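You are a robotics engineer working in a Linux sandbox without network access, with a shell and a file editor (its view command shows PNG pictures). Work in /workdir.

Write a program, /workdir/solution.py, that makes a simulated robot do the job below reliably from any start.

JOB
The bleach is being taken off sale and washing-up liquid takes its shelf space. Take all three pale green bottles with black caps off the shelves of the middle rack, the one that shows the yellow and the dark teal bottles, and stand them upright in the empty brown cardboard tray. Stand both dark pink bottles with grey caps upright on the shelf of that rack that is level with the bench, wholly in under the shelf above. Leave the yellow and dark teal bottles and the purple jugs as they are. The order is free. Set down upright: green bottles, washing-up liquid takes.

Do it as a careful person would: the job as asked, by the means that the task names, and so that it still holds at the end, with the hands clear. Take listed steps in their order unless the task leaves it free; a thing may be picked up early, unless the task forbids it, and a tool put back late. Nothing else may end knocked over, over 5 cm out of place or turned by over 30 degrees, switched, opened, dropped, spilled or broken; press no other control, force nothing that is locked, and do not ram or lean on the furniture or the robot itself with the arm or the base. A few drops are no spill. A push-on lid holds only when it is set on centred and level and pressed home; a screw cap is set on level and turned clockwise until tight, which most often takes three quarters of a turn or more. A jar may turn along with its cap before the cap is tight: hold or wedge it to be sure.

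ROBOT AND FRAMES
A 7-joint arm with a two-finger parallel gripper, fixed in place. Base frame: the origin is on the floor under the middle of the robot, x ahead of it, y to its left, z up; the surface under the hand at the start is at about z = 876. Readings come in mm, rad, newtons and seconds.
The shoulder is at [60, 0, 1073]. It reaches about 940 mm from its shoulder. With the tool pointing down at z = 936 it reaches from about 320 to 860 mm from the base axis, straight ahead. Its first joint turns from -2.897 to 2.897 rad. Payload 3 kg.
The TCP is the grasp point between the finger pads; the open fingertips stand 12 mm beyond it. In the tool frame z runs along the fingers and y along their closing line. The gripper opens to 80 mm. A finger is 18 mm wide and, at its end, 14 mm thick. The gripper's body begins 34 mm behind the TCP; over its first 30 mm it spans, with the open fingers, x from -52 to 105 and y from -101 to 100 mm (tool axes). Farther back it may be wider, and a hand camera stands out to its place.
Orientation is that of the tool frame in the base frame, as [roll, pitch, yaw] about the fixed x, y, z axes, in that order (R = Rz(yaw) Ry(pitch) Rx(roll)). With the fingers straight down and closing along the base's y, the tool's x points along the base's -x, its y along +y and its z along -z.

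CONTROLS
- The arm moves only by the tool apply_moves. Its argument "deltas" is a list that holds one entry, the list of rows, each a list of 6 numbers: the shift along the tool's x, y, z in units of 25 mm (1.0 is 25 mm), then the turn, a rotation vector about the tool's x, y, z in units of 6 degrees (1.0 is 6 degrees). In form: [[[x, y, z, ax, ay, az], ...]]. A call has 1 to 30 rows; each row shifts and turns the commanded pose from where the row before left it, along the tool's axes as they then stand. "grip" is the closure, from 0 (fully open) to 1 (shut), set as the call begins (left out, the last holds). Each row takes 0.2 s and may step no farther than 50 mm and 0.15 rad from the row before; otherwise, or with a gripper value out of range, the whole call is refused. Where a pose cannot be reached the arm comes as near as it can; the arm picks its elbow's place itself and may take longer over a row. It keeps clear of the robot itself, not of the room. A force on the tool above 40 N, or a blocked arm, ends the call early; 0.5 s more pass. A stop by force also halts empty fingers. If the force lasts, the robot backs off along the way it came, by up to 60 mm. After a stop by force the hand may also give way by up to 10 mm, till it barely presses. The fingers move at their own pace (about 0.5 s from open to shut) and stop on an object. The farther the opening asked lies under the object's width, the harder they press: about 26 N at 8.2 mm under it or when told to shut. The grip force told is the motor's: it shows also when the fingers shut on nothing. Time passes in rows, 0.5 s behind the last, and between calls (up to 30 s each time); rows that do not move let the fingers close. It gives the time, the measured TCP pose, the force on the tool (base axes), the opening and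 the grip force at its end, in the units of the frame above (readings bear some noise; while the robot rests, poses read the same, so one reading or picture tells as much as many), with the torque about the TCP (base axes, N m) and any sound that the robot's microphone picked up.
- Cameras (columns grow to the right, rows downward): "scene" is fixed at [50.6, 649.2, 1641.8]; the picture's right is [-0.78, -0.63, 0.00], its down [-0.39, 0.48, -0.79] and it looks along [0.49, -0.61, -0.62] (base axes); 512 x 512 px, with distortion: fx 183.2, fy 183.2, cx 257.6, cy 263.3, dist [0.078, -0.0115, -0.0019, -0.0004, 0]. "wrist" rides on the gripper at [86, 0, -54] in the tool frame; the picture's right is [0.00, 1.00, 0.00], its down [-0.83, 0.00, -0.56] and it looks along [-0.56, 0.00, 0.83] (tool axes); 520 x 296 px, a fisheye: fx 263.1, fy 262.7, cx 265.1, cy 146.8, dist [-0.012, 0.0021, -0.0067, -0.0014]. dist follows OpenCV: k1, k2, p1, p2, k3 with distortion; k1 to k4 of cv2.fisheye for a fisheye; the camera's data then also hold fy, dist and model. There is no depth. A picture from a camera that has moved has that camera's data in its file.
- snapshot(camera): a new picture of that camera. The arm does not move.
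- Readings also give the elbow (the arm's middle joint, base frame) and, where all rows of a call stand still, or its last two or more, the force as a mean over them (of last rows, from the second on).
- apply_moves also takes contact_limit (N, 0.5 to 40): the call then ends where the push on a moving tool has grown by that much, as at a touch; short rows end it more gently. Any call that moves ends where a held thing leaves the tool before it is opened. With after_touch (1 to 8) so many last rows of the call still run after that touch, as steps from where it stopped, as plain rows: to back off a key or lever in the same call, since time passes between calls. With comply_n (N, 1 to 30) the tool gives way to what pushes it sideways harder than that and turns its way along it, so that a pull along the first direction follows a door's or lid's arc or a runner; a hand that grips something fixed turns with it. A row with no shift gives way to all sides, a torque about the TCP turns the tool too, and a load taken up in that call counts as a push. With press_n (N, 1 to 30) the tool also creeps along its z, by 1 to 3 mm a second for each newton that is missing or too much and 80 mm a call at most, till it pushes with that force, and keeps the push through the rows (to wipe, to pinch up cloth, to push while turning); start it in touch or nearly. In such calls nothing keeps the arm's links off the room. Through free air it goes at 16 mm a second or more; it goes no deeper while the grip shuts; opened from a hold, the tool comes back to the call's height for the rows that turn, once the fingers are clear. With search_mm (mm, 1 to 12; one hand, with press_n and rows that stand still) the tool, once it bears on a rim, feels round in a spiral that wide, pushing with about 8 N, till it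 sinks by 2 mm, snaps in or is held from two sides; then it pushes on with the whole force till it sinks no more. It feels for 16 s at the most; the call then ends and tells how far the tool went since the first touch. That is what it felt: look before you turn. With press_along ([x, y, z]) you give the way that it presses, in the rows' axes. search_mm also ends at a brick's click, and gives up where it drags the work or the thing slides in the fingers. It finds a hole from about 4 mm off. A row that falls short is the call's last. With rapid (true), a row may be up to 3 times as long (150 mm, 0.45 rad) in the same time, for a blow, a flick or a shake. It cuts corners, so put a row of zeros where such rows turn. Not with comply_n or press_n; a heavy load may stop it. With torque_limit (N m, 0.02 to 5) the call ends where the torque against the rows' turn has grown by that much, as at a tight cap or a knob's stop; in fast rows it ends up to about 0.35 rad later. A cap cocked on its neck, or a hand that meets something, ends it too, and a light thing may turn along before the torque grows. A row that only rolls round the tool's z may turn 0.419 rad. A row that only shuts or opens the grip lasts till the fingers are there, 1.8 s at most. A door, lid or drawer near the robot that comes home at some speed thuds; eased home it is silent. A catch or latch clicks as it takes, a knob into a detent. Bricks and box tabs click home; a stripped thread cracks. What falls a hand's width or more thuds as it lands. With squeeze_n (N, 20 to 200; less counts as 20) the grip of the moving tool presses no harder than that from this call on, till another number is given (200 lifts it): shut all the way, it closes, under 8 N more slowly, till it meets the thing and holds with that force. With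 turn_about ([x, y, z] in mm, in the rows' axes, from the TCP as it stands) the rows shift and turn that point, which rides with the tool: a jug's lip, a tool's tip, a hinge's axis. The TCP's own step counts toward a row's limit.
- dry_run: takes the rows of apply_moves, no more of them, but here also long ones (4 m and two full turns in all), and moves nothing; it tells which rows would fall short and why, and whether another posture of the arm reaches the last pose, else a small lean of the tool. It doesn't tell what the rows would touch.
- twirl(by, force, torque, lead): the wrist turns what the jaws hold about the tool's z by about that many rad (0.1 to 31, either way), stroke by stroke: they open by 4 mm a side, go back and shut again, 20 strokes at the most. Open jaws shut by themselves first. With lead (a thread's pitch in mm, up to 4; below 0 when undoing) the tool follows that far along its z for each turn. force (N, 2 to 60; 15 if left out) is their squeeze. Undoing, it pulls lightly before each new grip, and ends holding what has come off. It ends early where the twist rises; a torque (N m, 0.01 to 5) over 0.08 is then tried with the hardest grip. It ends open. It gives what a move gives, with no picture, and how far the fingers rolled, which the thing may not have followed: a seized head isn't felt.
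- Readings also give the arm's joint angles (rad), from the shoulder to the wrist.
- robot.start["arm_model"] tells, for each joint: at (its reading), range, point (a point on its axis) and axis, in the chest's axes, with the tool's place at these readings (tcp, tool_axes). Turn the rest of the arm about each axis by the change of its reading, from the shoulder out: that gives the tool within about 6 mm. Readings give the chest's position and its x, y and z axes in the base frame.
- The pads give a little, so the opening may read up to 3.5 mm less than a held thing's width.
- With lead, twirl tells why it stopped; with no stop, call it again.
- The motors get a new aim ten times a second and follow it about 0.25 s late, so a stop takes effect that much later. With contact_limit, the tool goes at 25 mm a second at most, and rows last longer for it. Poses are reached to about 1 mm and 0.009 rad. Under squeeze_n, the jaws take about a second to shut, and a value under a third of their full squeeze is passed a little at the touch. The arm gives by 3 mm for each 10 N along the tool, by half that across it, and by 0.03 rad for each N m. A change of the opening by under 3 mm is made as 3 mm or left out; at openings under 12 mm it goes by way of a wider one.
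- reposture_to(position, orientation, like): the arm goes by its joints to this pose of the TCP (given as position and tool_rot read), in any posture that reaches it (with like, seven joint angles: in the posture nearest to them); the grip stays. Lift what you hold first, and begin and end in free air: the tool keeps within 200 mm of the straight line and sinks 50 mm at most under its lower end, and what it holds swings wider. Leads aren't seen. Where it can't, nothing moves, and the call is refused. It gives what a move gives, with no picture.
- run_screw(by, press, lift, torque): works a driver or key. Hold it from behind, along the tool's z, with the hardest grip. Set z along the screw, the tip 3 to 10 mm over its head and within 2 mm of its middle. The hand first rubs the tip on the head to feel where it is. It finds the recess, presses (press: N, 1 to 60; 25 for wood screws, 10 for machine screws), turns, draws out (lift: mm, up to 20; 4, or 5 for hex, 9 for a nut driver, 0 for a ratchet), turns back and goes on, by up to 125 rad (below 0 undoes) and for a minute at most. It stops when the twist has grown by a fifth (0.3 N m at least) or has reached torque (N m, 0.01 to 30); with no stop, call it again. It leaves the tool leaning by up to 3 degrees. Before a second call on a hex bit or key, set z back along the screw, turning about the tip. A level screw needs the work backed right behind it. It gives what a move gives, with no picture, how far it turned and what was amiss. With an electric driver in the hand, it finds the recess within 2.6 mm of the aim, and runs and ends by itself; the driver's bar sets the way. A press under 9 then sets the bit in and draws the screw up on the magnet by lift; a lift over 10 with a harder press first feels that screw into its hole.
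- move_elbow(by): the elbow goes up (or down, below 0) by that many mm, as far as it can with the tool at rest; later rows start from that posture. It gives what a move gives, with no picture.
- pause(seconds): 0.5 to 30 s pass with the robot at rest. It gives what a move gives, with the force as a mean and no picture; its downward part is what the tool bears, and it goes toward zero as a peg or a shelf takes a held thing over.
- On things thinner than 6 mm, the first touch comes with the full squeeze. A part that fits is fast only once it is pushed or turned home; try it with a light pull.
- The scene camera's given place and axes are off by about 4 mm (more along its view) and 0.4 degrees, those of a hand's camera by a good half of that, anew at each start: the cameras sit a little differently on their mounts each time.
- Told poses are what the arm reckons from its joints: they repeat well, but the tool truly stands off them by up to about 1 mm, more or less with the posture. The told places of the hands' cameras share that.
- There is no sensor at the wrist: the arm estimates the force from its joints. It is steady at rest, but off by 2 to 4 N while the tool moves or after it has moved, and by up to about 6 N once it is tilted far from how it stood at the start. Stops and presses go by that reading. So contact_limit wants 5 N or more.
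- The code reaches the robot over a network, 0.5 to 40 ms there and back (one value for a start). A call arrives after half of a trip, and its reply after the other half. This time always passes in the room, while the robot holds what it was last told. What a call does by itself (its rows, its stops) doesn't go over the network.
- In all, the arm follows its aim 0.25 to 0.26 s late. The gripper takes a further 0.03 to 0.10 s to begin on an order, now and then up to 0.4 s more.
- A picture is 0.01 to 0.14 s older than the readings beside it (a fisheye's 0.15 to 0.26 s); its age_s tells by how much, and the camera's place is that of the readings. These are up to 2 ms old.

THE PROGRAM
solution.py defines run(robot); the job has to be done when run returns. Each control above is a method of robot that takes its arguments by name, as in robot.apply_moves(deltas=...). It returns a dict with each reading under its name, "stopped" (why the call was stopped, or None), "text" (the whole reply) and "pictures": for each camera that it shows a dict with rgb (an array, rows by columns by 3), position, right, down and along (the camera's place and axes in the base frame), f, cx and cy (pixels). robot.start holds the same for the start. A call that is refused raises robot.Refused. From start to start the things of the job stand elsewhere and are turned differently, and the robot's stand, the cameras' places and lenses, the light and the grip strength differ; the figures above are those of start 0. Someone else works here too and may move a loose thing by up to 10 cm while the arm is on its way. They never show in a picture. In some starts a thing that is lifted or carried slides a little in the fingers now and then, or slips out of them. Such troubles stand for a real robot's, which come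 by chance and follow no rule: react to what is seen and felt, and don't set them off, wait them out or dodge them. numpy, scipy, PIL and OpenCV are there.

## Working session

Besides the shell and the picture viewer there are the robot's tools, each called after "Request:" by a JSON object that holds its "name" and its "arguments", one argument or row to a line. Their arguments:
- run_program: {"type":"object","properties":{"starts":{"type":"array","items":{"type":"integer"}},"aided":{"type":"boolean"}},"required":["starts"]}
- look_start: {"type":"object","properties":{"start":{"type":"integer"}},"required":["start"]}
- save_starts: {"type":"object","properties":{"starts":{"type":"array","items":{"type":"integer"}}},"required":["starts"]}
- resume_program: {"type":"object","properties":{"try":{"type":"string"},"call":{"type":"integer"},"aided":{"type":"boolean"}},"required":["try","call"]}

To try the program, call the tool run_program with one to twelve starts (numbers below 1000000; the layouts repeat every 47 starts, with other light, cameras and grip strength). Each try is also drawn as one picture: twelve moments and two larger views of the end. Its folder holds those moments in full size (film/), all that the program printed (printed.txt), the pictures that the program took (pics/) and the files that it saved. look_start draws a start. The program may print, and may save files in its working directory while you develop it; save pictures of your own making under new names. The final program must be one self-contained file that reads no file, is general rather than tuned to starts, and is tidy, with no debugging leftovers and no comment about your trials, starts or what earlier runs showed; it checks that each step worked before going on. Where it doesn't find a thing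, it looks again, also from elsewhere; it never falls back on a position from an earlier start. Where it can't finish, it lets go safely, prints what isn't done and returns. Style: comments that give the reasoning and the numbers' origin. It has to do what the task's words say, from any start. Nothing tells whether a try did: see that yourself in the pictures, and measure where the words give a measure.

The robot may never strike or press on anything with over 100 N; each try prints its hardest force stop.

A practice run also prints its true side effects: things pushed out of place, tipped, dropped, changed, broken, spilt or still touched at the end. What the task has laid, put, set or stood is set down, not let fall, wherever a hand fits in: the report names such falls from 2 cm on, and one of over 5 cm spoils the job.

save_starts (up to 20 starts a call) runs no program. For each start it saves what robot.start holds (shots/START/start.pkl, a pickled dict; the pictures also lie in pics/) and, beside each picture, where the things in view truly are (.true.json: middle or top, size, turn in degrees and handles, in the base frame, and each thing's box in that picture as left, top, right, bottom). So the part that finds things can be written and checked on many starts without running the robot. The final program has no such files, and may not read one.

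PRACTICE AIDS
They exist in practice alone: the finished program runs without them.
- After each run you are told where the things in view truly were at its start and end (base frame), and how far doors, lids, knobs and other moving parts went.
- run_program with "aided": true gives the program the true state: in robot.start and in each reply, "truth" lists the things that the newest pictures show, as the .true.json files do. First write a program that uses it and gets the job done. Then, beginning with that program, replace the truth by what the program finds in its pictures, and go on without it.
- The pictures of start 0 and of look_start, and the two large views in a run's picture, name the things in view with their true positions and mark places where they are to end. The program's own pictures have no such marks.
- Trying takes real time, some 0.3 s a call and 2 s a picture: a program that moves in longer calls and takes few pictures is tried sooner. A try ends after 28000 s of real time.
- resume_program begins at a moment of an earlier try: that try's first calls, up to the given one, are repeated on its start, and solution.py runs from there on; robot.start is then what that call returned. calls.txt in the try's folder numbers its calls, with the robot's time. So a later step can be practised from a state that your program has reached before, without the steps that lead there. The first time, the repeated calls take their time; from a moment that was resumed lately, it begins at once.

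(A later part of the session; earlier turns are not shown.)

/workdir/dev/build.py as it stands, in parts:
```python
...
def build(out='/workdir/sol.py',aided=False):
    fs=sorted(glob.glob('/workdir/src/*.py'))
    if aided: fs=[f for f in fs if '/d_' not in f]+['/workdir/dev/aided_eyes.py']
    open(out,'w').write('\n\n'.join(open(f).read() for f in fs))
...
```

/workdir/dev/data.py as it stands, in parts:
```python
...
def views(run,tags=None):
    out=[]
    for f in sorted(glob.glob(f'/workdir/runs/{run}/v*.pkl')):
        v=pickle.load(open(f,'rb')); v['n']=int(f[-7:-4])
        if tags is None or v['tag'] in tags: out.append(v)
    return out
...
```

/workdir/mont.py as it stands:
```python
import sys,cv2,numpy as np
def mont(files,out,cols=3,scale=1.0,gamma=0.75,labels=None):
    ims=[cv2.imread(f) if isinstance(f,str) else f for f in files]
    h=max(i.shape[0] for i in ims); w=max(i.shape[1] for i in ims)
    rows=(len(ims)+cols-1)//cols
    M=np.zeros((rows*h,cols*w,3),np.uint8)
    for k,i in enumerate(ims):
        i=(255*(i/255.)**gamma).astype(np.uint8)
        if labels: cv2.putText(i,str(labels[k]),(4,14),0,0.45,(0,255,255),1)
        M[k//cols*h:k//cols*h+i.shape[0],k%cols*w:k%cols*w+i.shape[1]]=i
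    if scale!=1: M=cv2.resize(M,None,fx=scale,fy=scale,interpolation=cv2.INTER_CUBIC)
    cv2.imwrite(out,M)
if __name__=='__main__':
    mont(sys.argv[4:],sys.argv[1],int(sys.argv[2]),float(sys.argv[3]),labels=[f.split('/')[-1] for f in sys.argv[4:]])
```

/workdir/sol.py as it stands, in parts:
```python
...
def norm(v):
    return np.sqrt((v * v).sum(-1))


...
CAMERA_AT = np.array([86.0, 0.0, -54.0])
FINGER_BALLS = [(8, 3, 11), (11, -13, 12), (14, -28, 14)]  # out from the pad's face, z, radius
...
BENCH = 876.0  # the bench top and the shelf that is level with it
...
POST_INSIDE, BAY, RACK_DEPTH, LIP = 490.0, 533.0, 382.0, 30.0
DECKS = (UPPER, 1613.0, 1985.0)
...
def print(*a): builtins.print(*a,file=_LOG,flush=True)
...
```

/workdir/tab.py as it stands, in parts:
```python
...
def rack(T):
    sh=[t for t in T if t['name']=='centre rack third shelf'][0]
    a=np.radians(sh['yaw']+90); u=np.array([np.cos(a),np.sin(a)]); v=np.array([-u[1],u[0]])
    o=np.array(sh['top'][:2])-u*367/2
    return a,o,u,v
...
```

```bash
cd /workdir; cat src/f_job.py; cat dev/aided_eyes.py dev/data.py dev/build.py
```

```text
# ------------------------------------------------------------------ the job
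OPEN = 62.0  # mm between the pads: 15 on either side of a cap
LIFT = 9.0  # a bottle is taken up, and is brought to its place, this far above the surface
# The bottles are taken by their caps: the bodies leave only 5 mm a side in the open jaws, and at cap height the
# hand passes over the shoulders of other goods. Under a shelf the fingers must point nearly level. The camera
# goes below the hand, where there is more room.
PITCHES = np.radians([4, 10, 16, 22, 29, 37, 50, 65, 85])


def grip_axes(pitches, rolls=(0.0,)):
    return np.array([tool_axes(0.0, pitch) @ Rot.from_euler("z", roll).as_matrix() for pitch in pitches for roll in rolls])


def moved_tool(q, by):
    p, R = tool_pose(q)
    return solve_ik(p + by, R, q, spare=0.04)


def unrolled(q, steps=12):
    """The path that turns the closing line level, about the fingers' own axis."""
    p, R = tool_pose(q)
    roll, path = np.arctan2(R[2, 1], -R[2, 0]), [q]
    for f in np.arange(1, steps + 1) / steps:
        path.append(solve_ik(p, R @ Rot.from_euler("z", -f * roll).as_matrix(), path[-1], spare=0.04)[0][0])


class Job:
    def __init__(self, robot):
        self.arm = Arm(robot)
        self.scene = Scene(np.array(robot.start["pictures"]["scene"]["position"]))
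        self.eyes = Eyes(robot, self.scene)

    # -------------------------------------------------------------- looking around
    def go(self, goals):
        """With an empty hand to one of these postures; False if no path is found."""
        space = Space(self.scene.solids(), self.arm.width)
        path = find_path(space, self.arm.q, goals, wanted=14)
        if path is not None:
            self.arm.follow(space, path)
        return path is not None

    def view(self, places, yaw, dip):
        """Take a picture from the first of these camera places that can be reached, looking along yaw and down
        by dip. The camera looks 34 degrees to the side of the fingers."""
        space = Space(self.scene.solids(), self.arm.width)
        R = tool_axes(yaw, dip + np.radians(34))
        for place in places:
            point = place - R @ CAMERA_AT
            q, miss = solve_ik(point, R, self.arm.q, spare=0.2)
            if miss[0] > 1 or space.gap(q)[0] < 30 or abs(q[0, 2]) > 1.2:
                q, gap, _ = postures_at(space, point, R, any_yaw=False)
                q = q[gap >= max(min(gap.max(initial=0), 30), 20)][:2]
            if self.go(q):
                self.eyes.look()
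                return True
        return False

    def find_rack(self):
        if self.arm.p[2] < 1280:  # clear of whatever stands on the bench
            self.arm.check(self.arm.shift((1280 - self.arm.p[2]) * UP, 30))
        for yaw in np.radians([-50, 0, 50]):
            self.view([np.r_[r * unit(yaw), z] for z in (1340, 1280) for r in (340, 300)], yaw, np.radians(15))
        self.eyes.find_rack()

    def survey_bench(self):
        rack = self.scene.rack
        for yaw in rack.yaw + np.radians([58, 0, -58]):
            self.view([np.r_[SHOULDER[:2] + r * unit(yaw), 1380] for r in (260, 300, 220)], yaw, np.radians(55))

    def survey_shelves(self):
        rack = self.scene.rack
        own = rack.to_own(SHOULDER)[1]
        for z, dip, sides in ((1170, 20, (-400, -130, 130, 400)), (1470, 12, (330, 0, -330))):
            for v in sides:
                places = [rack.point(u, v + f * (own - v), z) for u, f in ((-230, 0), (-280, 0.2), (-200, 0.4), (-330, 0.4))]
                self.view(places, rack.yaw + np.clip((v - own) / 2500 - v / 1800, -0.3, 0.3), np.radians(dip))

    # -------------------------------------------------------------- choosing a move
    def grasps(self, thing, axes, *without):
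        """Postures with the open fingers round the cap, their clearance there and lifted, and their axes' number."""
        space = Space(self.scene.solids(thing, *without), OPEN)
        q, _, aim = postures_at(space, thing.grip_point() + LIFT / 2 * UP, axes)
        if len(q) == 0:
            return q, np.zeros(0), aim
        (low, miss_low), (high, miss_high) = moved_tool(q, -LIFT / 2 * UP), moved_tool(q, LIFT / 2 * UP)
        return low, np.where(miss_low + miss_high < 1, np.minimum(space.gap(low), space.gap(high)), -99), aim

    def free_spots(self, thing, spots, room):
        """Those of the spots (x, y, z of the foot) where the bottle would stand this clear of everything else."""
        others = Space([s for s in self.scene.solids(thing) if s[6] < BENCH + 100 < s[7] + 90], 0).solids[:-len(ROBOT_SOLIDS)]
        centres = spots[:, None] + 100 * UP
        return spots[solid_gap(others, centres, np.array([0, 35, 100.0])).min(1) > room]

    def final_spots(self, thing):
        if thing.kind == "green":  # two rows of three, 14 mm from the walls and 24 from each other
            x, y = np.meshgrid([-97, 0, 97], [-47, 47])
            return self.free_spots(thing, self.scene.tray.point(x.ravel(), y.ravel(), BENCH + TRAY_WALL), 10)
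        u, v = np.meshgrid([85, 180], np.arange(-425, 426, 25))
        spots = self.free_spots(thing, self.scene.rack.point(u.ravel(), v.ravel(), BENCH), 22)
        chosen = []
        for spot in spots[np.argsort(norm(spots - SHOULDER))]:
            if all(norm(spot - other) > 45 for other in chosen):
                chosen.append(spot)
        return np.reshape(chosen[:12], (-1, 3))

    def resting_spots(self, thing):
        """Open places about an arm's easy reach away, where a bottle can be taken again with any pitch."""
        u, v = np.meshgrid([-330, -260, -190, -120, -60, 60], np.arange(-560, 561, 70))
        spots = self.scene.rack.point(u.ravel(), v.ravel(), BENCH)
        reach = norm((spots - SHOULDER)[:, :2])
        spots = self.free_spots(thing, spots[(reach > 480) & (reach < 740)], 60)
        if self.scene.tray:
            spots = spots[(np.abs(self.scene.tray.to_own(spots)) > TRAY_HALF).any(1)]
        spots = spots[norm(spots[:, :2] - thing.xy) > 80]
        return spots[np.argsort(norm(spots[:, :2] - thing.xy))[:8]]

    def plan(self, thing, spots, axes, least, later):
        """A grasp, the spot and the postures over it, with this much clearance and with paths between them.
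        later: grasps of the other bottles, which the bottle in its new place should leave free."""
        q, gap, aim = self.grasps(thing, axes)
        best = np.array([gap[aim == k].max(initial=-99) for k in range(len(axes))])
        usable = [k for k in np.argsort(-np.minimum(best, 20) - 0.01 * np.arange(len(axes))) if best[k] >= least]
        usable = usable[:3] + usable[3:][-1:]
        if not usable or len(spots) == 0:
            return None
        kinds, places = (n.ravel() for n in np.meshgrid(usable, np.arange(len(spots))))
        hand = Space(self.scene.solids(thing), OPEN)
        ends, room, pair = postures_at(hand, spots[places] + (GRIP_HEIGHT[thing.kind] + LIFT) * UP, axes[kinds], tries=40)
        if len(ends) == 0:
            return None
        down, miss = moved_tool(ends, -LIFT * UP)
        room = np.where(miss < 1, np.minimum(room, hand.gap(down)), -99)
        for i in np.flatnonzero((np.abs(axes[kinds[pair], 2, 1]) > 0.05) & (room > least)):
            room[i] = min(room[i], least_gap(hand, unrolled(ends[i])))
        worth = np.zeros(len(spots))
        for n, spot in enumerate(spots):
            there = Space(Thing(thing.kind, spot[:2], spot[2]).solids(), OPEN)
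            for other, other_gap in later:
                kept = np.minimum(other_gap, there.gap(other)).max()
                worth[n] -= 3 * np.clip(min(other_gap.max(), 20) - kept, 0, 25)
            if any(other.kind == thing.kind and other is not thing for other in self.scene.pending()):
                left = np.minimum(room, there.gap(ends)) >= 12
                worth[n] += 3 * min(len(set(places[pair[left]]) - {n}), 3)
        room[worth[places[pair]] < -2 * (20 - least)] = -99
        score = np.minimum(best[kinds[pair]], 20) + np.minimum(room, 20) + worth[places[pair]]
        score[room < least] = -np.inf
        # Each pitch is tried with its best end postures, then with any; a short carry counts for more than room.
        found = []
        for slack in (4, 15):
            for k in sorted(usable, key=lambda k: -score[kinds[pair] == k].max(initial=-np.inf)):
                fit = (kinds[pair] == k) & (score > score.max() - slack) & (score > -np.inf)
                starts = q[(aim == k) & (gap >= max(least, min(best[k], 20) - slack))]
                loaded = Space(self.scene.solids(thing), 31, thing.as_load(axes[k]))
                carry = find_path(loaded, moved_tool(starts, LIFT * UP)[0], ends[fit], 80) if fit.any() else None
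                if carry is not None:
                    end = norm(ends - carry[-1]).argmin()
                    found.append((len(carry) / 5 - score[end] - 2 * min(least_gap(loaded, carry), 8), end, carry))
                    if len(carry) < 90:
                        break
            if found and min(len(f[2]) for f in found) < 130:
                break
        for _, end, carry in sorted(found, key=lambda f: f[0]):
            approach = find_path(Space(self.scene.solids(), OPEN), self.arm.q, moved_tool(carry[:1], -LIFT * UP)[0])
            if approach is not None:
                n = pair[end]
                print("plan", thing.kind, self.scene.rack.to_own(thing.xy).round(), thing.z, "up", axes[kinds[n]][2].round(2), "gaps", best[kinds[n]].round(), room[end].round(), "to", self.scene.rack.to_own(spots[places[n]]).round(), "worth", worth[places[n]].round(), "len", len(approach), len(carry), len(found))
                return thing, approach, spots[places[n]], carry
        return None

    def choose(self):
        """The next move. Deep bottles go first, while the bench is still clear for the forearm; a bottle that cannot
        go straight to its place is set down where it can be taken afresh."""
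        scene = self.scene
        pending = sorted(scene.pending(), key=lambda t: (t.kind == "pink", t.z >= UPPER, -norm(t.xy - SHOULDER[:2])))
        level = grip_axes(PITCHES)
        rolled = grip_axes(PITCHES[:4], np.radians([-12, 12])), grip_axes(PITCHES[:4], np.radians([-22, 22])), grip_axes(PITCHES[:4], np.radians([-32, 32])), grip_axes(PITCHES[:4], np.radians([-40, 40]))
        needs = {}
        for thing in pending:
            if scene.rack.to_own(thing.xy)[0] > 0:
                for axes in (level[:6], *rolled):
                    q, gap, _ = self.grasps(thing, axes, *pending)
                    if gap.max(initial=0) > 4:
                        needs[thing] = q, gap, axes
                        break
        for least in (12, 4):
            for thing in pending:
                later = [need[:2] for other, need in needs.items() if other is not thing]
                shelved = scene.rack.to_own(thing.xy)[0] > 0
                if shelved and thing not in needs:
                    continue
                move = None
                if shelved and len(needs[thing][2]) == 8:
                    for axes in rolled:
                        move = move or self.plan(thing, self.resting_spots(thing), axes, 4, later)
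                else:
                    axes = level[:6] if shelved or thing.kind == "pink" else level
                    move = self.plan(thing, self.final_spots(thing), axes, least, later)
                    if move is None and least < 12 and thing.moves < 3:
                        move = self.plan(thing, self.resting_spots(thing), level[:6] if shelved else level, least, later)
                if move:
                    return move
        return None

    # -------------------------------------------------------------- making it
    def reach(self, thing, path):
        """Bring the fingers round the cap, with a fresh look at the bottle on the way and at the end.
        False if it no longer stands where the move was planned for."""
        arm, planned = self.arm, thing.xy.copy()
        for before in (260, 130, 60, 0, 0):
            left = np.r_[np.cumsum(norm(np.diff(tool_pose(path)[0], axis=0))[::-1])[::-1], 0]
            stop = int(np.argmax(left <= before))
            if before and left[0] < before + 40:
                continue
            space = Space(self.scene.solids(), OPEN)
            arm.follow(space, path[:stop + 1])
            seen = self.eyes.check(thing)
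            if norm(thing.xy - planned) > 15:
                return False
            miss = thing.grip_point() - tool_pose(path[-1])[0]
            if before == 0 and norm(miss) < 2.5:
                return True
            path = path[max(0, min(stop, len(path) - 2)):]
            path = moved_tool(path, np.linspace(0, 1, len(path))[:, None] ** 0.5 * miss)[0]
        return False

    def take(self, thing):
        arm = self.arm
        arm.grip(0)
        if not 26 < arm.width < 36:
            raise Trouble(f"the fingers closed to {arm.width:.0f} mm, not on the cap")
        arm.holding = thing.kind
        thing.moves += 1
        arm.check(arm.shift(LIFT * UP, 3))

    def put(self, thing, spot, planned):
        arm = self.arm
        loaded = Space(self.scene.solids(thing), 31, thing.as_load(arm.R))
        goal = loaded.level(planned[-1:])[0]
        path = polish(loaded, np.vstack([arm.q, planned[1:]]), 4, 9)
        if least_gap(loaded, path) < 2:
            path = find_path(loaded, arm.q, goal)
            if path is None:
                raise Trouble("no way to the bottle's place")
        arm.follow(loaded, path)
        self.eyes.note("over")
        if abs(arm.R[2, 1]) > 0.05:
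            arm.follow(loaded, unrolled(arm.q))
            self.eyes.note("unrolled")
        reply = arm.shift(-(LIFT + 6) * UP, 2, contact_limit=6)
        self.eyes.note("down")
        arm.holding = None
        thing.xy, thing.z = arm.p[:2].copy(), spot[2]
        arm.grip(OPEN)
        self.eyes.note("open")

    def work(self):
        self.arm.grip(80)
        self.find_rack()
        self.survey_bench()
        self.survey_shelves()
        self.arm.grip(OPEN)
        for _ in range(12):
            move = self.choose()
            if move is None:
                break
            thing, approach, spot, carry = move
            try:
                if self.reach(thing, approach):
                    self.take(thing)
                    self.eyes.note("lifted")
                    self.put(thing, spot, carry)
                else:
                    print("moved")
            except Trouble as why:
                print("TROUBLE", why)
                self.eyes.note("trouble")
                break
        self.survey_bench()
        print("pending", [(t.kind, self.scene.rack.to_own(t.xy).round()) for t in self.scene.pending()])


def run(robot):
    Job(robot).work()
# development only: Eyes that read the practice truth
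import pickle,builtins,os
def print(*a): builtins.print(*a,file=_LOG,flush=True)
_read=Arm.read; _last={}
def _spy(self,r):
    out=_read(self,r)
    for t in r.get('truth',[]):
        if t['name'] in ('bleach bottle','washing-up liquid bottle') and self.holding and norm(np.array(t['centre'])-self.p+100*UP)<60:
            rel=np.array(t['centre'])-self.p
            if norm(rel-_last.get('rel',rel*0))>2.5: print('     held t',r.get('clock'),'rel',rel.round(),'tilt',t['tilt'],'w',self.width,'p',self.p.round())
            _last['rel']=rel
    return out
Arm.read=_spy
GOODS=[('purple',71.5,-167,876,-8),('teal',77.5,183,876,-6),('yellow',50,386,876,4),('yellow',263,192,876,0),('yellow',263,366,876,0),
('purple',52.5,-348,1250,-8),('purple',259,-350,1250,-4),('purple',266,-142,1250,0),('yellow',56,102,1250,2),('teal',46.5,239,1250,-3),('teal',56,369,1250,-4),('teal',262,80,1250,0),('teal',262,230,1250,0),('teal',262,380,1250,0)]
NAMES={'bleach bottle':'green','washing-up liquid bottle':'pink'}
class Eyes:
    def __init__(self,robot,scene):
        self.robot,self.scene,self.log,self.shelf=robot,scene,[],None
        self.take(robot.start,'start')
    def take(self,r,tag):
        sc=self.scene
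        self.log.append(dict(tag=tag,pictures=r.get('pictures'),truth=r['truth']))
        if r.get('pictures'): pickle.dump(self.log[-1],open('v%03d.pkl'%len(self.log),'wb'))
        self.seen=[]
        for t in r['truth']:
            if t['name']=='centre rack third shelf': self.shelf=t
            if t['name']=='tray':
                new=Plan2D(t['top'][:2],np.radians(t['yaw']))
                if sc.tray and norm(new.xy-sc.tray.xy)>3: print('TRAY MOVED',tag,sc.tray.xy,new.xy)
                sc.tray=new
            if t['name'] in NAMES:
                k=NAMES[t['name']]; xy=np.array(t['centre'][:2]); z=1250. if t['centre'][2]>1250 else 876.
                if tag in('lifted','over','unrolled','down','open','trouble'): self.seen.append(t); continue
                same=[x for x in sc.of_kind(k) if abs(x.z-z)<50]
                near=min(same,key=lambda x:norm(x.xy-xy),default=None)
                full=len(sc.of_kind(k))>=(3 if k=='green' else 2)
                if near is not None and (full or norm(near.xy-xy)<30):
                    if norm(near.xy-xy)>6: print('MOVED',tag,k,near.xy.round(),xy,'camera at',r['pictures']['wrist']['position'])
                    near.xy=xy
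                else: sc.things.append(Thing(k,xy,z))
    def look(self,tag='look'):
        self.take(self.robot.snapshot(camera='wrist'),tag)
    def find_rack(self):
        sh=self.shelf; a=np.radians(sh['yaw']+90); u,v=unit(a),unit(a+np.pi/2); o=np.array(sh['top'][:2])-u*367/2
        sc=self.scene; sc.rack=rack=Plan2D(o-7.5*u,a)
        sc.things+=[Thing(k,o+a_*u+b*v,z,a+np.radians(y)) for k,a_,b,z,y in GOODS]
        sc.cards=[(-470,-368,1250),(322,426,1250),(-368,-266,1613),(165,267,1613)]
        sc.clutter=[rack.box(-112,-52,-742,-628,876,1146),rack.box(-95,-20,-215,-125,876,908),rack.box(-160,-30,540,700,876,1010),rack.box(-250,-20,800,1000,876,1050)]
    def check(self,thing):
        self.look('check'); return True
    def note(self,tag):
        if tag in('lifted','trouble'): self.look(tag)
        r=self.robot.pause(seconds=.5); p=np.array(r['position'])
        if tag not in('lifted','trouble'): self.take(r,tag)
        if tag=='trouble': self.take(self.robot.snapshot(camera='scene'),tag); print(self.seen)
        t=min(self.seen,key=lambda t:norm(np.array(t['centre'])-p+100*UP),default=None)
        print('  ',tag,'t',r['clock'],'p',p,'w',r['grip_width'],'F',r['wrist_force'],t and (np.round(np.array(t['centre'])-p).tolist(),t['tilt'],t['foot_top_z'][0]))
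import pickle,glob,sys,re
sys.path[:0]=['/workdir/dev','/workdir']
import numpy as np,cv2
from mont import mont
def views(run,tags=None):
    out=[]
    for f in sorted(glob.glob(f'/workdir/runs/{run}/v*.pkl')):
        v=pickle.load(open(f,'rb')); v['n']=int(f[-7:-4])
        if tags is None or v['tag'] in tags: out.append(v)
    return out
def runs(pat='*'):
    return sorted({f.split('/')[-2] for f in glob.glob(f'/workdir/runs/{pat}/v001.pkl')})
def startof(run): return int(run.split('start')[1])
def rackframe(V):
    sh=[t for v in V for t in v['truth'] if t['name']=='centre rack third shelf'][0]
    a=np.radians(sh['yaw']+90); u=np.array([np.cos(a),np.sin(a),0]); v=np.array([-u[1],u[0],0])
    return a,np.array([*sh['top'][:2],0])-u*(367/2+7.5),u,v
import glob,sys
def build(out='/workdir/sol.py',aided=False):
    fs=sorted(glob.glob('/workdir/src/*.py'))
    if aided: fs=[f for f in fs if '/d_' not in f]+['/workdir/dev/aided_eyes.py']
    open(out,'w').write('\n\n'.join(open(f).read() for f in fs))
if __name__=='__main__':
    build(sys.argv[1] if len(sys.argv)>1 else '/workdir/sol.py', 'aided' in sys.argv)
```

```bash
cd /workdir; cat dev/cam.py mont.py dev/fake.py dev/truthworld.py; ls runs/011_start0; python3 - <<'E'
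import sys
sys.path.insert(0,'dev')
from data import *
V=views('011_start0')
print([ (v['n'],v['tag']) for v in V])
print({k:(v if k!='rgb' else v.shape) for k,v in V[1]['pictures']['wrist'].items()})
print({k:(v if k!='rgb' else v.shape) for k,v in V[0]['pictures']['scene'].items()})
for t in V[0]['truth']: print(t)
E
```

```text
import numpy as np,cv2
def project(c,P):
    A=np.array([c['right'],c['down'],c['along']]); X=(np.asarray(P,float)-c['position'])@A.T
    k=c['dist']
    if c['model']=='fisheye':
        r=np.hypot(X[...,0],X[...,1])+1e-9; t=np.arctan2(r,X[...,2]); t2=t*t
        s=t*(1+t2*(k[0]+t2*(k[1]+t2*(k[2]+t2*k[3]))))/r; x,y=X[...,0]*s,X[...,1]*s; ok=t<1.25
    else:
        z=np.maximum(X[...,2],1); a,b=X[...,0]/z,X[...,1]/z; r2=a*a+b*b; s=1+r2*(k[0]+r2*(k[1]+r2*k[4]))
        x=a*s+2*k[2]*a*b+k[3]*(r2+2*a*a); y=b*s+k[2]*(r2+2*b*b)+2*k[3]*a*b; ok=(X[...,2]>1)&(r2<5)
    return np.where(ok,x*c['f']+c['cx'],-99),np.where(ok,y*c['fy']+c['cy'],-99)
def plane(c,o,a,b,ra,rb,s=2,grid=20,gamma=.6,lab=True):
    """picture on the plane o+i*a+j*b; i over ra to the right, j over rb upward"""
    I=np.arange(ra[0],ra[1],1/s); J=np.arange(rb[1],rb[0],-1/s)
    P=np.array(o,float)+I[None,:,None]*np.array(a,float)+J[:,None,None]*np.array(b,float)
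    x,y=project(c,P); im=cv2.remap(c['rgb'][...,::-1].copy(),x.astype('f4'),y.astype('f4'),cv2.INTER_CUBIC)
    im=(255*(im/255.)**gamma).astype(np.uint8); ov=im.copy()
    if grid:
        for i in range(int(np.ceil(ra[0]/grid))*grid,int(ra[1]),grid):
            p=int(round((i-ra[0])*s)); cv2.line(ov,(p,0),(p,9999),(0,255,255),1)
            if lab and i%(2*grid)==0: cv2.putText(im,str(i),(p-10,10),0,.35,(0,0,255),1);cv2.putText(ov,str(i),(p-10,10),0,.35,(0,0,255),1)
        for j in range(int(np.ceil(rb[0]/grid))*grid,int(rb[1]),grid):
            p=int(round((rb[1]-j)*s)); cv2.line(ov,(0,p),(9999,p),(0,255,255),1)
            if lab and j%(2*grid)==0: cv2.putText(im,str(j),(0,p+3),0,.35,(0,0,255),1);cv2.putText(ov,str(j),(0,p+3),0,.35,(0,0,255),1)
    return cv2.addWeighted(im,.75,ov,.25,0)
def facing(c,p,w=70,h=270,s=2.5,**k):
    d=np.array(p,float)-c['position']; d[2]=0; d/=np.linalg.norm(d)
    return plane(c,p,[d[1],-d[0],0],[0,0,1],(-w,w),(-20,h),s,**k)
import sys,cv2,numpy as np
def mont(files,out,cols=3,scale=1.0,gamma=0.75,labels=None):
    ims=[cv2.imread(f) if isinstance(f,str) else f for f in files]
    h=max(i.shape[0] for i in ims); w=max(i.shape[1] for i in ims)
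    rows=(len(ims)+cols-1)//cols
    M=np.zeros((rows*h,cols*w,3),np.uint8)
    for k,i in enumerate(ims):
        i=(255*(i/255.)**gamma).astype(np.uint8)
        if labels: cv2.putText(i,str(labels[k]),(4,14),0,0.45,(0,255,255),1)
        M[k//cols*h:k//cols*h+i.shape[0],k%cols*w:k%cols*w+i.shape[1]]=i
    if scale!=1: M=cv2.resize(M,None,fx=scale,fy=scale,interpolation=cv2.INTER_CUBIC)
    cv2.imwrite(out,M)
if __name__=='__main__':
    mont(sys.argv[4:],sys.argv[1],int(sys.argv[2]),float(sys.argv[3]),labels=[f.split('/')[-1] for f in sys.argv[4:]])
# kinematic stand-in for the robot, to try the logic offline
from truthworld import *
import time,traceback,sol,faulthandler,signal; faulthandler.register(signal.SIGTERM,chain=True)
class Fake:
    class Refused(Exception): pass
    def __init__(s,n):
        s.d,s.rack,s.goods,s.green,s.pink,s.tray,s.cards,s.clutter=truth(n)
        s.q=np.array(s.d['joint angles']); s.w=80.; s.held=None; s.t=0; s.calls=0; s.worst=99; s.swings=0
        s.start=s.reply(); s.start['pictures']={}
        s.start['pictures']=s.d['pictures']
    def truth(s):
        o=s.rack.to_base([7.5+183.5,0])
        T=[dict(name='centre rack third shelf',top=[*o,876],yaw=np.degrees(s.rack.yaw)-90),dict(name='tray',top=[*s.tray.xy,880],yaw=np.degrees(s.tray.yaw))]
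        return T+[dict(name='bleach bottle' if t.kind=='green' else 'washing-up liquid bottle',centre=[*t.xy,t.z+100],tilt=0,foot_top_z=[t.z,0]) for t in s.green+s.pink]
    def reply(s):
        p,R=tool_pose(s.q)
        return {'joint angles':s.q.tolist(),'position':p.round(1).tolist(),'tool_rot':Rot.from_matrix(R).as_euler('xyz').tolist(),'grip_width':s.w,'wrist_force':[0,0,-5.5 if s.held else 0],'stopped':None,'truth':s.truth(),'clock':round(s.t,1),'text':''}
    def snapshot(s,camera): return s.reply()
    def pause(s,seconds): return s.reply()
    def audit(s,Q):
        S=rack_solids(s.rack,s.cards)+tray_solids(s.tray)+s.clutter+[x for t in s.goods+s.green+s.pink if t is not s.held for x in t.solids()]
        g=Space(S,s.w).gap(np.array(Q)).min()
        if g<3:
            sp=Space(S,s.w); n,b,k,d=sp.near(sp.centres(*frames(np.array(Q))),10); i=d.argmin() if len(d) else None
            print('   CLOSE',g.round(1),i is not None and (sp.link[b[i]],sp.local[b[i]],s.rack.to_own(sp.solids[k[i]][:2]).round(),sp.solids[k[i]][4:].round(),d[i].round(1)))
        s.worst=min(s.worst,g)
    def reposture_to(s,position,orientation,like):
        s.q=solve_ik(np.array(position),Rot.from_euler('xyz',orientation).as_matrix(),np.array(like),spare=0)[0][0]; s.t+=1; s.swings+=1; s.audit([s.q]); return s.reply()
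    def apply_moves(s,deltas,grip=None,contact_limit=None,**k):
        p,R=tool_pose(s.q); s.calls+=1; stopped=None
        assert 1<=len(deltas[0])<=30
        if grip is not None:
            s.w=80*(1-grip); s.held=None
            for t in s.green+s.pink:
                if s.w<30 and norm(t.grip_point()-p)<8: s.held=t; s.w=29.; s.floor=None
        Q=[]
        for r in np.array(deltas[0]):
            assert norm(r[:3])*25<=50 and norm(r[3:])*np.radians(6)<=.15,r
            p=p+R@r[:3]*25; R=R@Rot.from_rotvec(r[3:]*np.radians(6)).as_matrix()
            q,miss=solve_ik(p,R,s.q,spare=0.0); s.q=q[0]; s.t+=.2; Q.append(s.q)
            if s.held:
                s.held.xy=p[:2].copy(); s.held.z=p[2]-GRIP_HEIGHT[s.held.kind]
                floor=880 if (abs(s.tray.to_own(p))<TRAY_HALF).all() else 876
                if contact_limit and s.held.z<=floor+.5: stopped='force'; break
            if miss[0]>2: break
        s.t+=.5; s.audit(Q)
        r=s.reply(); r['stopped']=stopped; return r
if __name__=='__main__':
  import os; 
  for n in map(int,sys.argv[1:]):
    print('== start',n); f=Fake(n); t0=time.time()
    sol.Eyes.note=lambda *a:None; sol.pickle=type('P',(),{'dump':staticmethod(lambda *a:None)})
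    os.chdir('/tmp')
    try: run(f)
    except Exception: traceback.print_exc()
    os.chdir('/workdir')
    print('== done',n,'sim %.0f s'%f.t,'calls',f.calls,'swings',f.swings,'worst %.1f'%f.worst,'cpu %.0f'%(time.time()-t0),flush=True)
import sys; sys.path.insert(0,'/workdir'); 
from sol import *
import tab
GOODS=[('purple',71.5,-167,876,-8),('teal',77.5,183,876,-6),('yellow',50,386,876,4),('yellow',263,192,876,0),('yellow',263,366,876,0),
('purple',52.5,-348,1250,-8),('purple',259,-350,1250,-4),('purple',266,-142,1250,0),('yellow',56,102,1250,2),('teal',46.5,239,1250,-3),('teal',56,369,1250,-4),('teal',262,80,1250,0),('teal',262,230,1250,0),('teal',262,380,1250,0)]
def truth(s):
    d,T=tab.load(s)
    if s==25: a=np.pi/4; u=unit(a); v=unit(a+np.pi/2); o=np.array([399,635])-56*u-102*v
    else: a,o,u,v=tab.rack(T)
    rack=Plan2D(o-7.5*u,a)
    goods=[Thing(k,o+a_*u+b*v,z,a+np.radians(y)) for k,a_,b,z,y in GOODS]
    green=[Thing('green',t['centre'][:2],t['foot_top_z'][0]) for t in T if t['name']=='bleach bottle']
    pink=[Thing('pink',t['centre'][:2],876.) for t in T if t['name']=='washing-up liquid bottle']
    t=[t for t in T if t['name']=='tray'][0]; tray=Plan2D(t['top'][:2],np.radians(t['yaw']))
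    cards=[(-470,-368,1250),(322,426,1250),(-368,-266,1613),(165,267,1613)]
    clutter=[rack.box(-112,-52,-742,-628,876,1146),rack.box(-95,-20,-215,-125,876,908),rack.box(-160,-30,540,700,876,1010),rack.box(-250,-20,800,1000,876,1050)]
    return d,rack,goods,green,pink,tray,cards,clutter
calls.txt
film
film.png
log.txt
pics
printed.txt
solution.py
v001.pkl
v002.pkl
v003.pkl
v004.pkl
v005.pkl
v006.pkl
v007.pkl
v008.pkl
v009.pkl
v010.pkl
v011.pkl
v012.pkl
v013.pkl
v014.pkl
v015.pkl
v016.pkl
v017.pkl
v018.pkl
v019.pkl
v023.pkl
v024.pkl
v025.pkl
v026.pkl
v027.pkl
v032.pkl
v033.pkl
v034.pkl
v035.pkl
v036.pkl
v040.pkl
v041.pkl
v042.pkl
v043.pkl
v044.pkl
v048.pkl
v049.pkl
v050.pkl
v051.pkl
v052.pkl
v056.pkl
v057.pkl
v058.pkl
v059.pkl
v060.pkl
v064.pkl
v065.pkl
v066.pkl
[(1, 'start'), (2, 'look'), (3, 'look'), (4, 'look'), (5, 'look'), (6, 'look'), (7, 'look'), (8, 'look'), (9, 'look'), (10, 'look'), (11, 'look'), (12, 'look'), (13, 'look'), (14, 'look'), (15, 'check'), (16, 'check'), (17, 'check'), (18, 'check'), (19, 'lifted'), (23, 'check'), (24, 'check'), (25, 'check'), (26, 'check'), (27, 'lifted'), (32, 'check'), (33, 'check'), (34, 'check'), (35, 'check'), (36, 'lifted'), (40, 'check'), (41, 'check'), (42, 'check'), (43, 'check'), (44, 'lifted'), (48, 'check'), (49, 'check'), (50, 'check'), (51, 'check'), (52, 'lifted'), (56, 'check'), (57, 'check'), (58, 'check'), (59, 'check'), (60, 'lifted'), (64, 'look'), (65, 'look'), (66, 'look')]
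{'position': array([ 218.5, -261.6, 1341.2]), 'right': array([ 0.7651,  0.644 , -0.0027]), 'down': array([ 0.1677, -0.1954,  0.9663]), 'along': array([ 0.6217, -0.7397, -0.2574]), 'f': 263.1, 'cx': 265.1, 'cy': 146.8, 'fy': 262.7, 'dist': array([-0.012 ,  0.0021, -0.0067, -0.0014]), 'model': 'fisheye', 'age_s': 0.161, 'rgb': (296, 520, 3)}
{'position': array([  50.6,  649.2, 1641.8]), 'right': array([-0.7792, -0.6268,  0.    ]), 'down': array([-0.3872,  0.4813, -0.7864]), 'along': array([ 0.4929, -0.6128, -0.6177]), 'f': 183.2, 'cx': 257.6, 'cy': 263.3, 'fy': 183.2, 'dist': array([ 0.078 , -0.0115, -0.0019, -0.0004,  0.    ]), 'model': 'radial', 'age_s': 0.093, 'rgb': (512, 512, 3)}
{'name': 'bleach bottle', 'centre': [906.0, -222.0, 976.0], 'size': [70.0, 70.0, 201.0], 'yaw': 15.0, 'tilt': 0, 'foot_top_z': [876.0, 1077.0]}
{'name': 'tray', 'top': [412.0, 163.0, 880.0], 'size': [292.0, 192.0], 'yaw': -178.0}
{'name': 'bleach bottle', 'centre': [892.0, 71.0, 976.0], 'size': [70.0, 70.0, 201.0], 'yaw': -87.0, 'tilt': 0, 'foot_top_z': [876.0, 1077.0]}
{'name': 'bleach bottle', 'centre': [772.0, 125.0, 1350.0], 'size': [70.0, 70.0, 201.0], 'yaw': -55.0, 'tilt': 0, 'foot_top_z': [1250.0, 1451.0]}
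{'name': 'washing-up liquid bottle', 'centre': [309.0, -309.0, 982.0], 'size': [66.0, 66.0, 213.0], 'yaw': -170.0, 'tilt': 0, 'foot_top_z': [876.0, 1089.0]}
{'name': 'centre rack third shelf', 'top': [858.0, 215.0, 876.0], 'size': [973.0, 367.0], 'yaw': -90.0}
{'name': 'washing-up liquid bottle', 'centre': [486.0, 566.0, 982.0], 'size': [66.0, 66.0, 213.0], 'yaw': 71.0, 'tilt': 0, 'foot_top_z': [876.0, 1089.0]}
{'name': 'washing-up liquid cap', 'centre': [309.0, -309.0, 1084.0], 'size': [32.0, 32.0, 16.0], 'yaw': -170.0, 'tilt': 0, 'foot_top_z': [1076.0, 1092.0]}
{'name': 'price card', 'centre': [666.0, -102.0, 1583.0], 'size': [100.0, 63.0, 1.0], 'yaw': -90.0, 'tilt': 90, 'foot_top_z': [1552.0, 1615.0]}
```

```bash
cd /workdir; python3 - <<'E'
import sys
sys.path.insert(0,'dev')
from data import *
V=views('011_start0')
ims=[v['pictures']['wrist']['rgb'][::-1,::-1] for v in V if v['tag'] in('look',)][:13]
ims=[V[0]['pictures']['wrist']['rgb'][::-1,::-1]]+ims+[cv2.resize(V[0]['pictures']['scene']['rgb'],(520,296))]
rows=[np.hstack(ims[i:i+3]) for i in range(0,15,3)]
cv2.imwrite('pics/sv.png',np.vstack(rows)[...,::-1])
E
```

```text
(no output)
```

View /workdir/pics/sv.png

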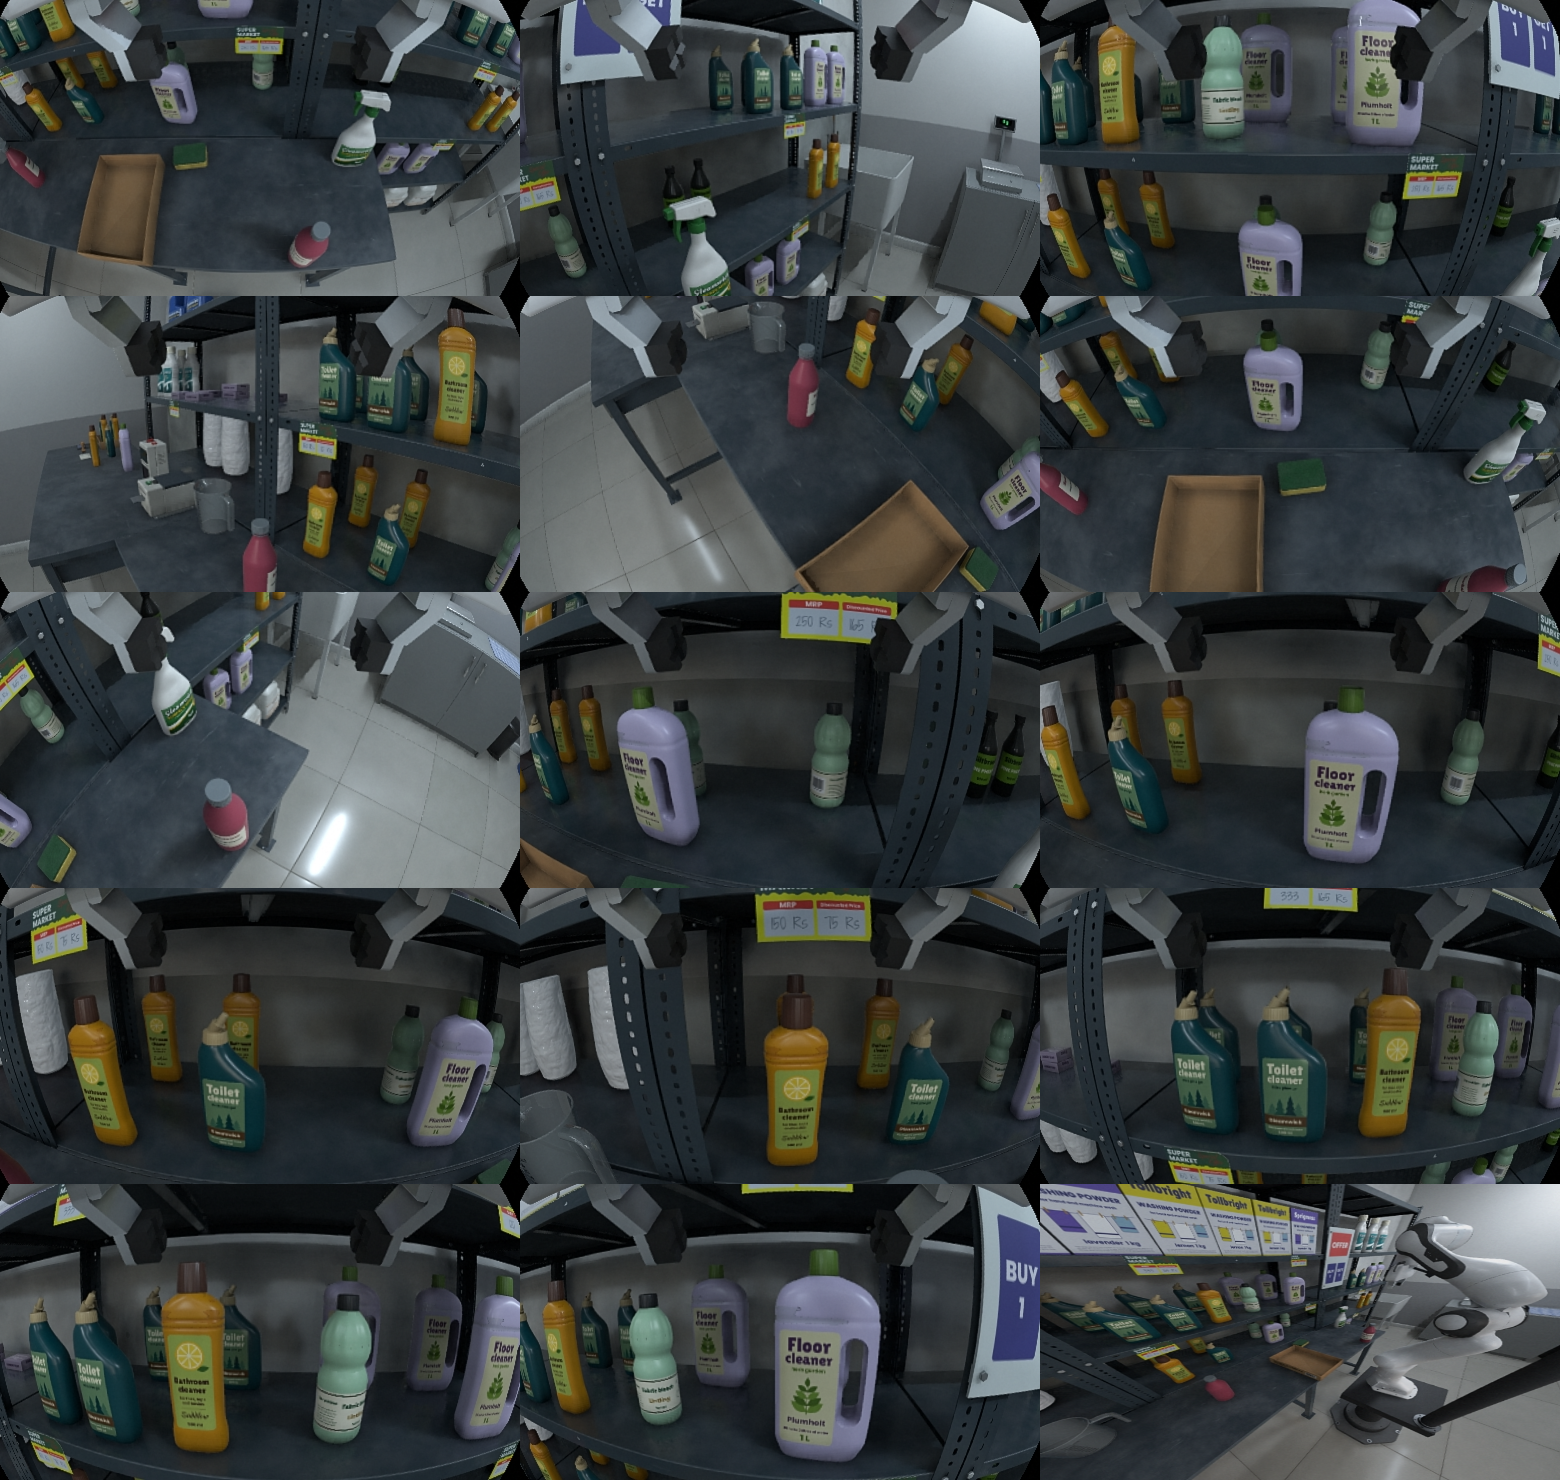

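```bash
cd /workdir; cat > src/d1_picture.py <<'E'
# ------------------------------------------------------------------ pictures
# Colours as (warm, green) = ((R - B) / 2, G - (R + B) / 2) of the channels' logarithms, which shade does not
# change; the room's grey is (0, 0). With each goes its spread. Labels are listed to keep them from being taken
# for the green bottles.
COLOURS = {
    "green": (0.00, 0.17, 0.04), "pink": (0.27, -0.46, 0.11), "purple": (-0.03, -0.13, 0.04),
    "yellow": (0.72, 0.32, 0.17), "teal": (-0.52, 0.44, 0.16), "tray": (0.32, 0.04, 0.05),
    "teal label": (0.03, 0.28, 0.04), "yellow label": (0.33, 0.37, 0.08), "cream label": (0.13, 0.07, 0.035),
    "steel": (-0.10, 0.00, 0.045), "wall": (0.04, 0.00, 0.04),
}


class Picture:
    def __init__(self, data, balls):
        """balls: (centre, radius) of the robot's parts, which hide what lies behind them."""
        self.data, self.position = data, np.array(data["position"])
        self.axes = np.array([data["right"], data["down"], data["along"]])
        self.fisheye = data["model"] == "fisheye"
        self.logs = np.log(cv2.GaussianBlur(data["rgb"].astype(np.float32), (0, 0), 0.8) + 4)
        self.light = self.logs.mean(2)
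        r, g, b = self.logs.transpose(2, 0, 1)
        self.tint = np.dstack([(r - b) / 2, g - (r + b) / 2])
        self.rays = self.pixel_rays()
        self.open = self.rays @ self.axes[2] > (np.cos(1.06) if self.fisheye else 0)  # the lens's corners are black
        for centre, radius in balls:
            to = centre - self.position
            if norm(to) > radius:
                self.open &= self.rays @ to < np.sqrt(to @ to - radius ** 2)

    def pixel_rays(self):
        c = self.data
        K = np.array([[c["f"], 0, c["cx"]], [0, c["fy"], c["cy"]], [0, 0, 1]])
        pixels = np.indices(self.light.shape)[::-1].reshape(2, -1).T.astype(float)[:, None]
        flat = (cv2.fisheye if self.fisheye else cv2).undistortPoints(np.ascontiguousarray(pixels), K, np.array(c["dist"]))
        rays = np.c_[flat[:, 0], np.ones(len(flat))] @ self.axes
        return (rays / norm(rays)[:, None]).reshape(*self.light.shape, 3).astype(np.float32)

    def pixels(self, points):
        """Column and row of points in the room; far outside the picture for those behind the camera."""
        c, k = self.data, np.float32(self.data["dist"])
        x, y, z = np.moveaxis(np.float32(points - self.position) @ np.float32(self.axes.T), -1, 0)
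        r = np.hypot(x, y) + 1e-6
        angle = np.minimum(np.arctan2(r, z), 1.4 if self.fisheye else 1.15)
        if self.fisheye:
            t = angle ** 2
            scale = angle * (1 + t * (k[0] + t * (k[1] + t * (k[2] + t * k[3])))) / r
            x, y = x * scale, y * scale
        else:
            x, y = x * np.tan(angle) / r, y * np.tan(angle) / r
            t = x * x + y * y
            scale = 1 + t * (k[0] + t * (k[1] + t * k[4])) + 2 * (k[2] * y + k[3] * x)
            x, y = x * scale + k[3] * t, y * scale + k[2] * t
        return x * np.float32(c["f"]) + np.float32(c["cx"]), y * np.float32(c["fy"]) + np.float32(c["cy"])

    def sample(self, layer, points):
        """The layer's values at these points of the room (n, m, 3); zero outside the picture."""
        return cv2.remap(layer, *self.pixels(points), cv2.INTER_LINEAR)


def climb(score, start, steps, rounds):
    """The best place near start: a grid round the best so far, which shrinks once its middle wins."""
    grid = np.indices([3] * len(steps)).reshape(len(steps), -1).T - 1.0
    best, steps = np.array(start, float), np.array(steps, float)
    for _ in range(8 * rounds):
        values = score(best + grid * steps)
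        if values.max() > values[len(grid) // 2]:
            best = best + grid[values.argmax()] * steps
            continue
        steps, rounds = steps / 2, rounds - 1
        if rounds == 0:
            break
    return best, values.max()


# The rack's straight edges in its own axes: one end, the other end, and the direction across.
BENCH_FRONT = -400.0
LEVEL_EDGES = ([((0, -480, z), (0, 480, z), (0, 0, 1)) for deck in DECKS[:2] for z in (deck - LIP, deck)]
               + [((u, -700, BENCH), (u, 700, BENCH), (1, 0, 0)) for u in (BENCH_FRONT,)])
POST_EDGES = [((0, side * v, BENCH + 20), (0, side * v, 1330), (0, 1, 0)) for side in (-1, 1)
              for v in (POST_INSIDE, 2 * BAY - POST_INSIDE)]


def edge_score(pictures, edges, poses, span, count=24):
    """How well the brightness steps across these edges for each pose (yaw, and the base's u and v) of the rack."""
    first, last, across = np.array(edges, float).transpose(1, 0, 2)
    own = first[:, None] + np.linspace(0, 1, count)[:, None] * (last - first)[:, None]
    own = np.stack([own - span * across[:, None], own + span * across[:, None]]).reshape(1, -1, 3)
    u, v = own[..., 0] - poses[:, 1:2], own[..., 1] - poses[:, 2:3]
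    c, s = np.cos(poses[:, :1]), np.sin(poses[:, :1])
    points = np.stack([c * u - s * v, s * u + c * v, own[..., 2] + 0 * u], -1)
    total = 0
    for picture in pictures:
        light = picture.sample(np.where(picture.open, picture.light, np.nan), points).reshape(len(poses), 2, -1)
        step = np.where(light.min(1) > 1, np.abs(light[:, 0] - light[:, 1]), 0)
        total = total + np.tanh(step / 0.3).sum(1)
    return total
E
cat > dev/pv.py <<'E'
# offline access to saved views as Picture objects
from data import *
import build; build.build('/workdir/dev/solp.py')
from solp import *
def finger_balls(c,opening):
    along,right,down=(np.array(c[k]) for k in('along','right','down'))
    a=np.radians(34); x=-np.sin(a)*along-np.cos(a)*down; z=np.cos(a)*along-np.sin(a)*down
    R=np.stack([x,right,z],1); p=c['position']-R@CAMERA_AT
    return p,R,[(p+R@[0,s*(opening/2+y),zz],r) for y,zz,r in FINGER_BALLS for s in(-1,1)]
def pics(V,opening=80):
    return [Picture(v['pictures']['wrist'],finger_balls(v['pictures']['wrist'],opening)[2]) for v in V]
E
cat > dev/t1.py <<'E'
from pv import *
import time
V=views('011_start0')
t=time.time();P=pics(V[:3]);print(time.time()-t)
P+=pics([V[16],V[17]],62)
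ims=[]
for p in P+[None]:
    if p is None: break
    im=(255*(p.data['rgb']/255.)**.5).astype(np.uint8); e=cv2.Canny(p.open.astype(np.uint8)*255,50,100)>0; im[e]=[255,0,0]; ims.append(im[::-1,::-1,::-1].copy())
mont(ims,'pics/t.png',3,1,1)
E
export OMP_NUM_THREADS=1; python3 dev/t1.py
```

```text
0.09477996826171875
```

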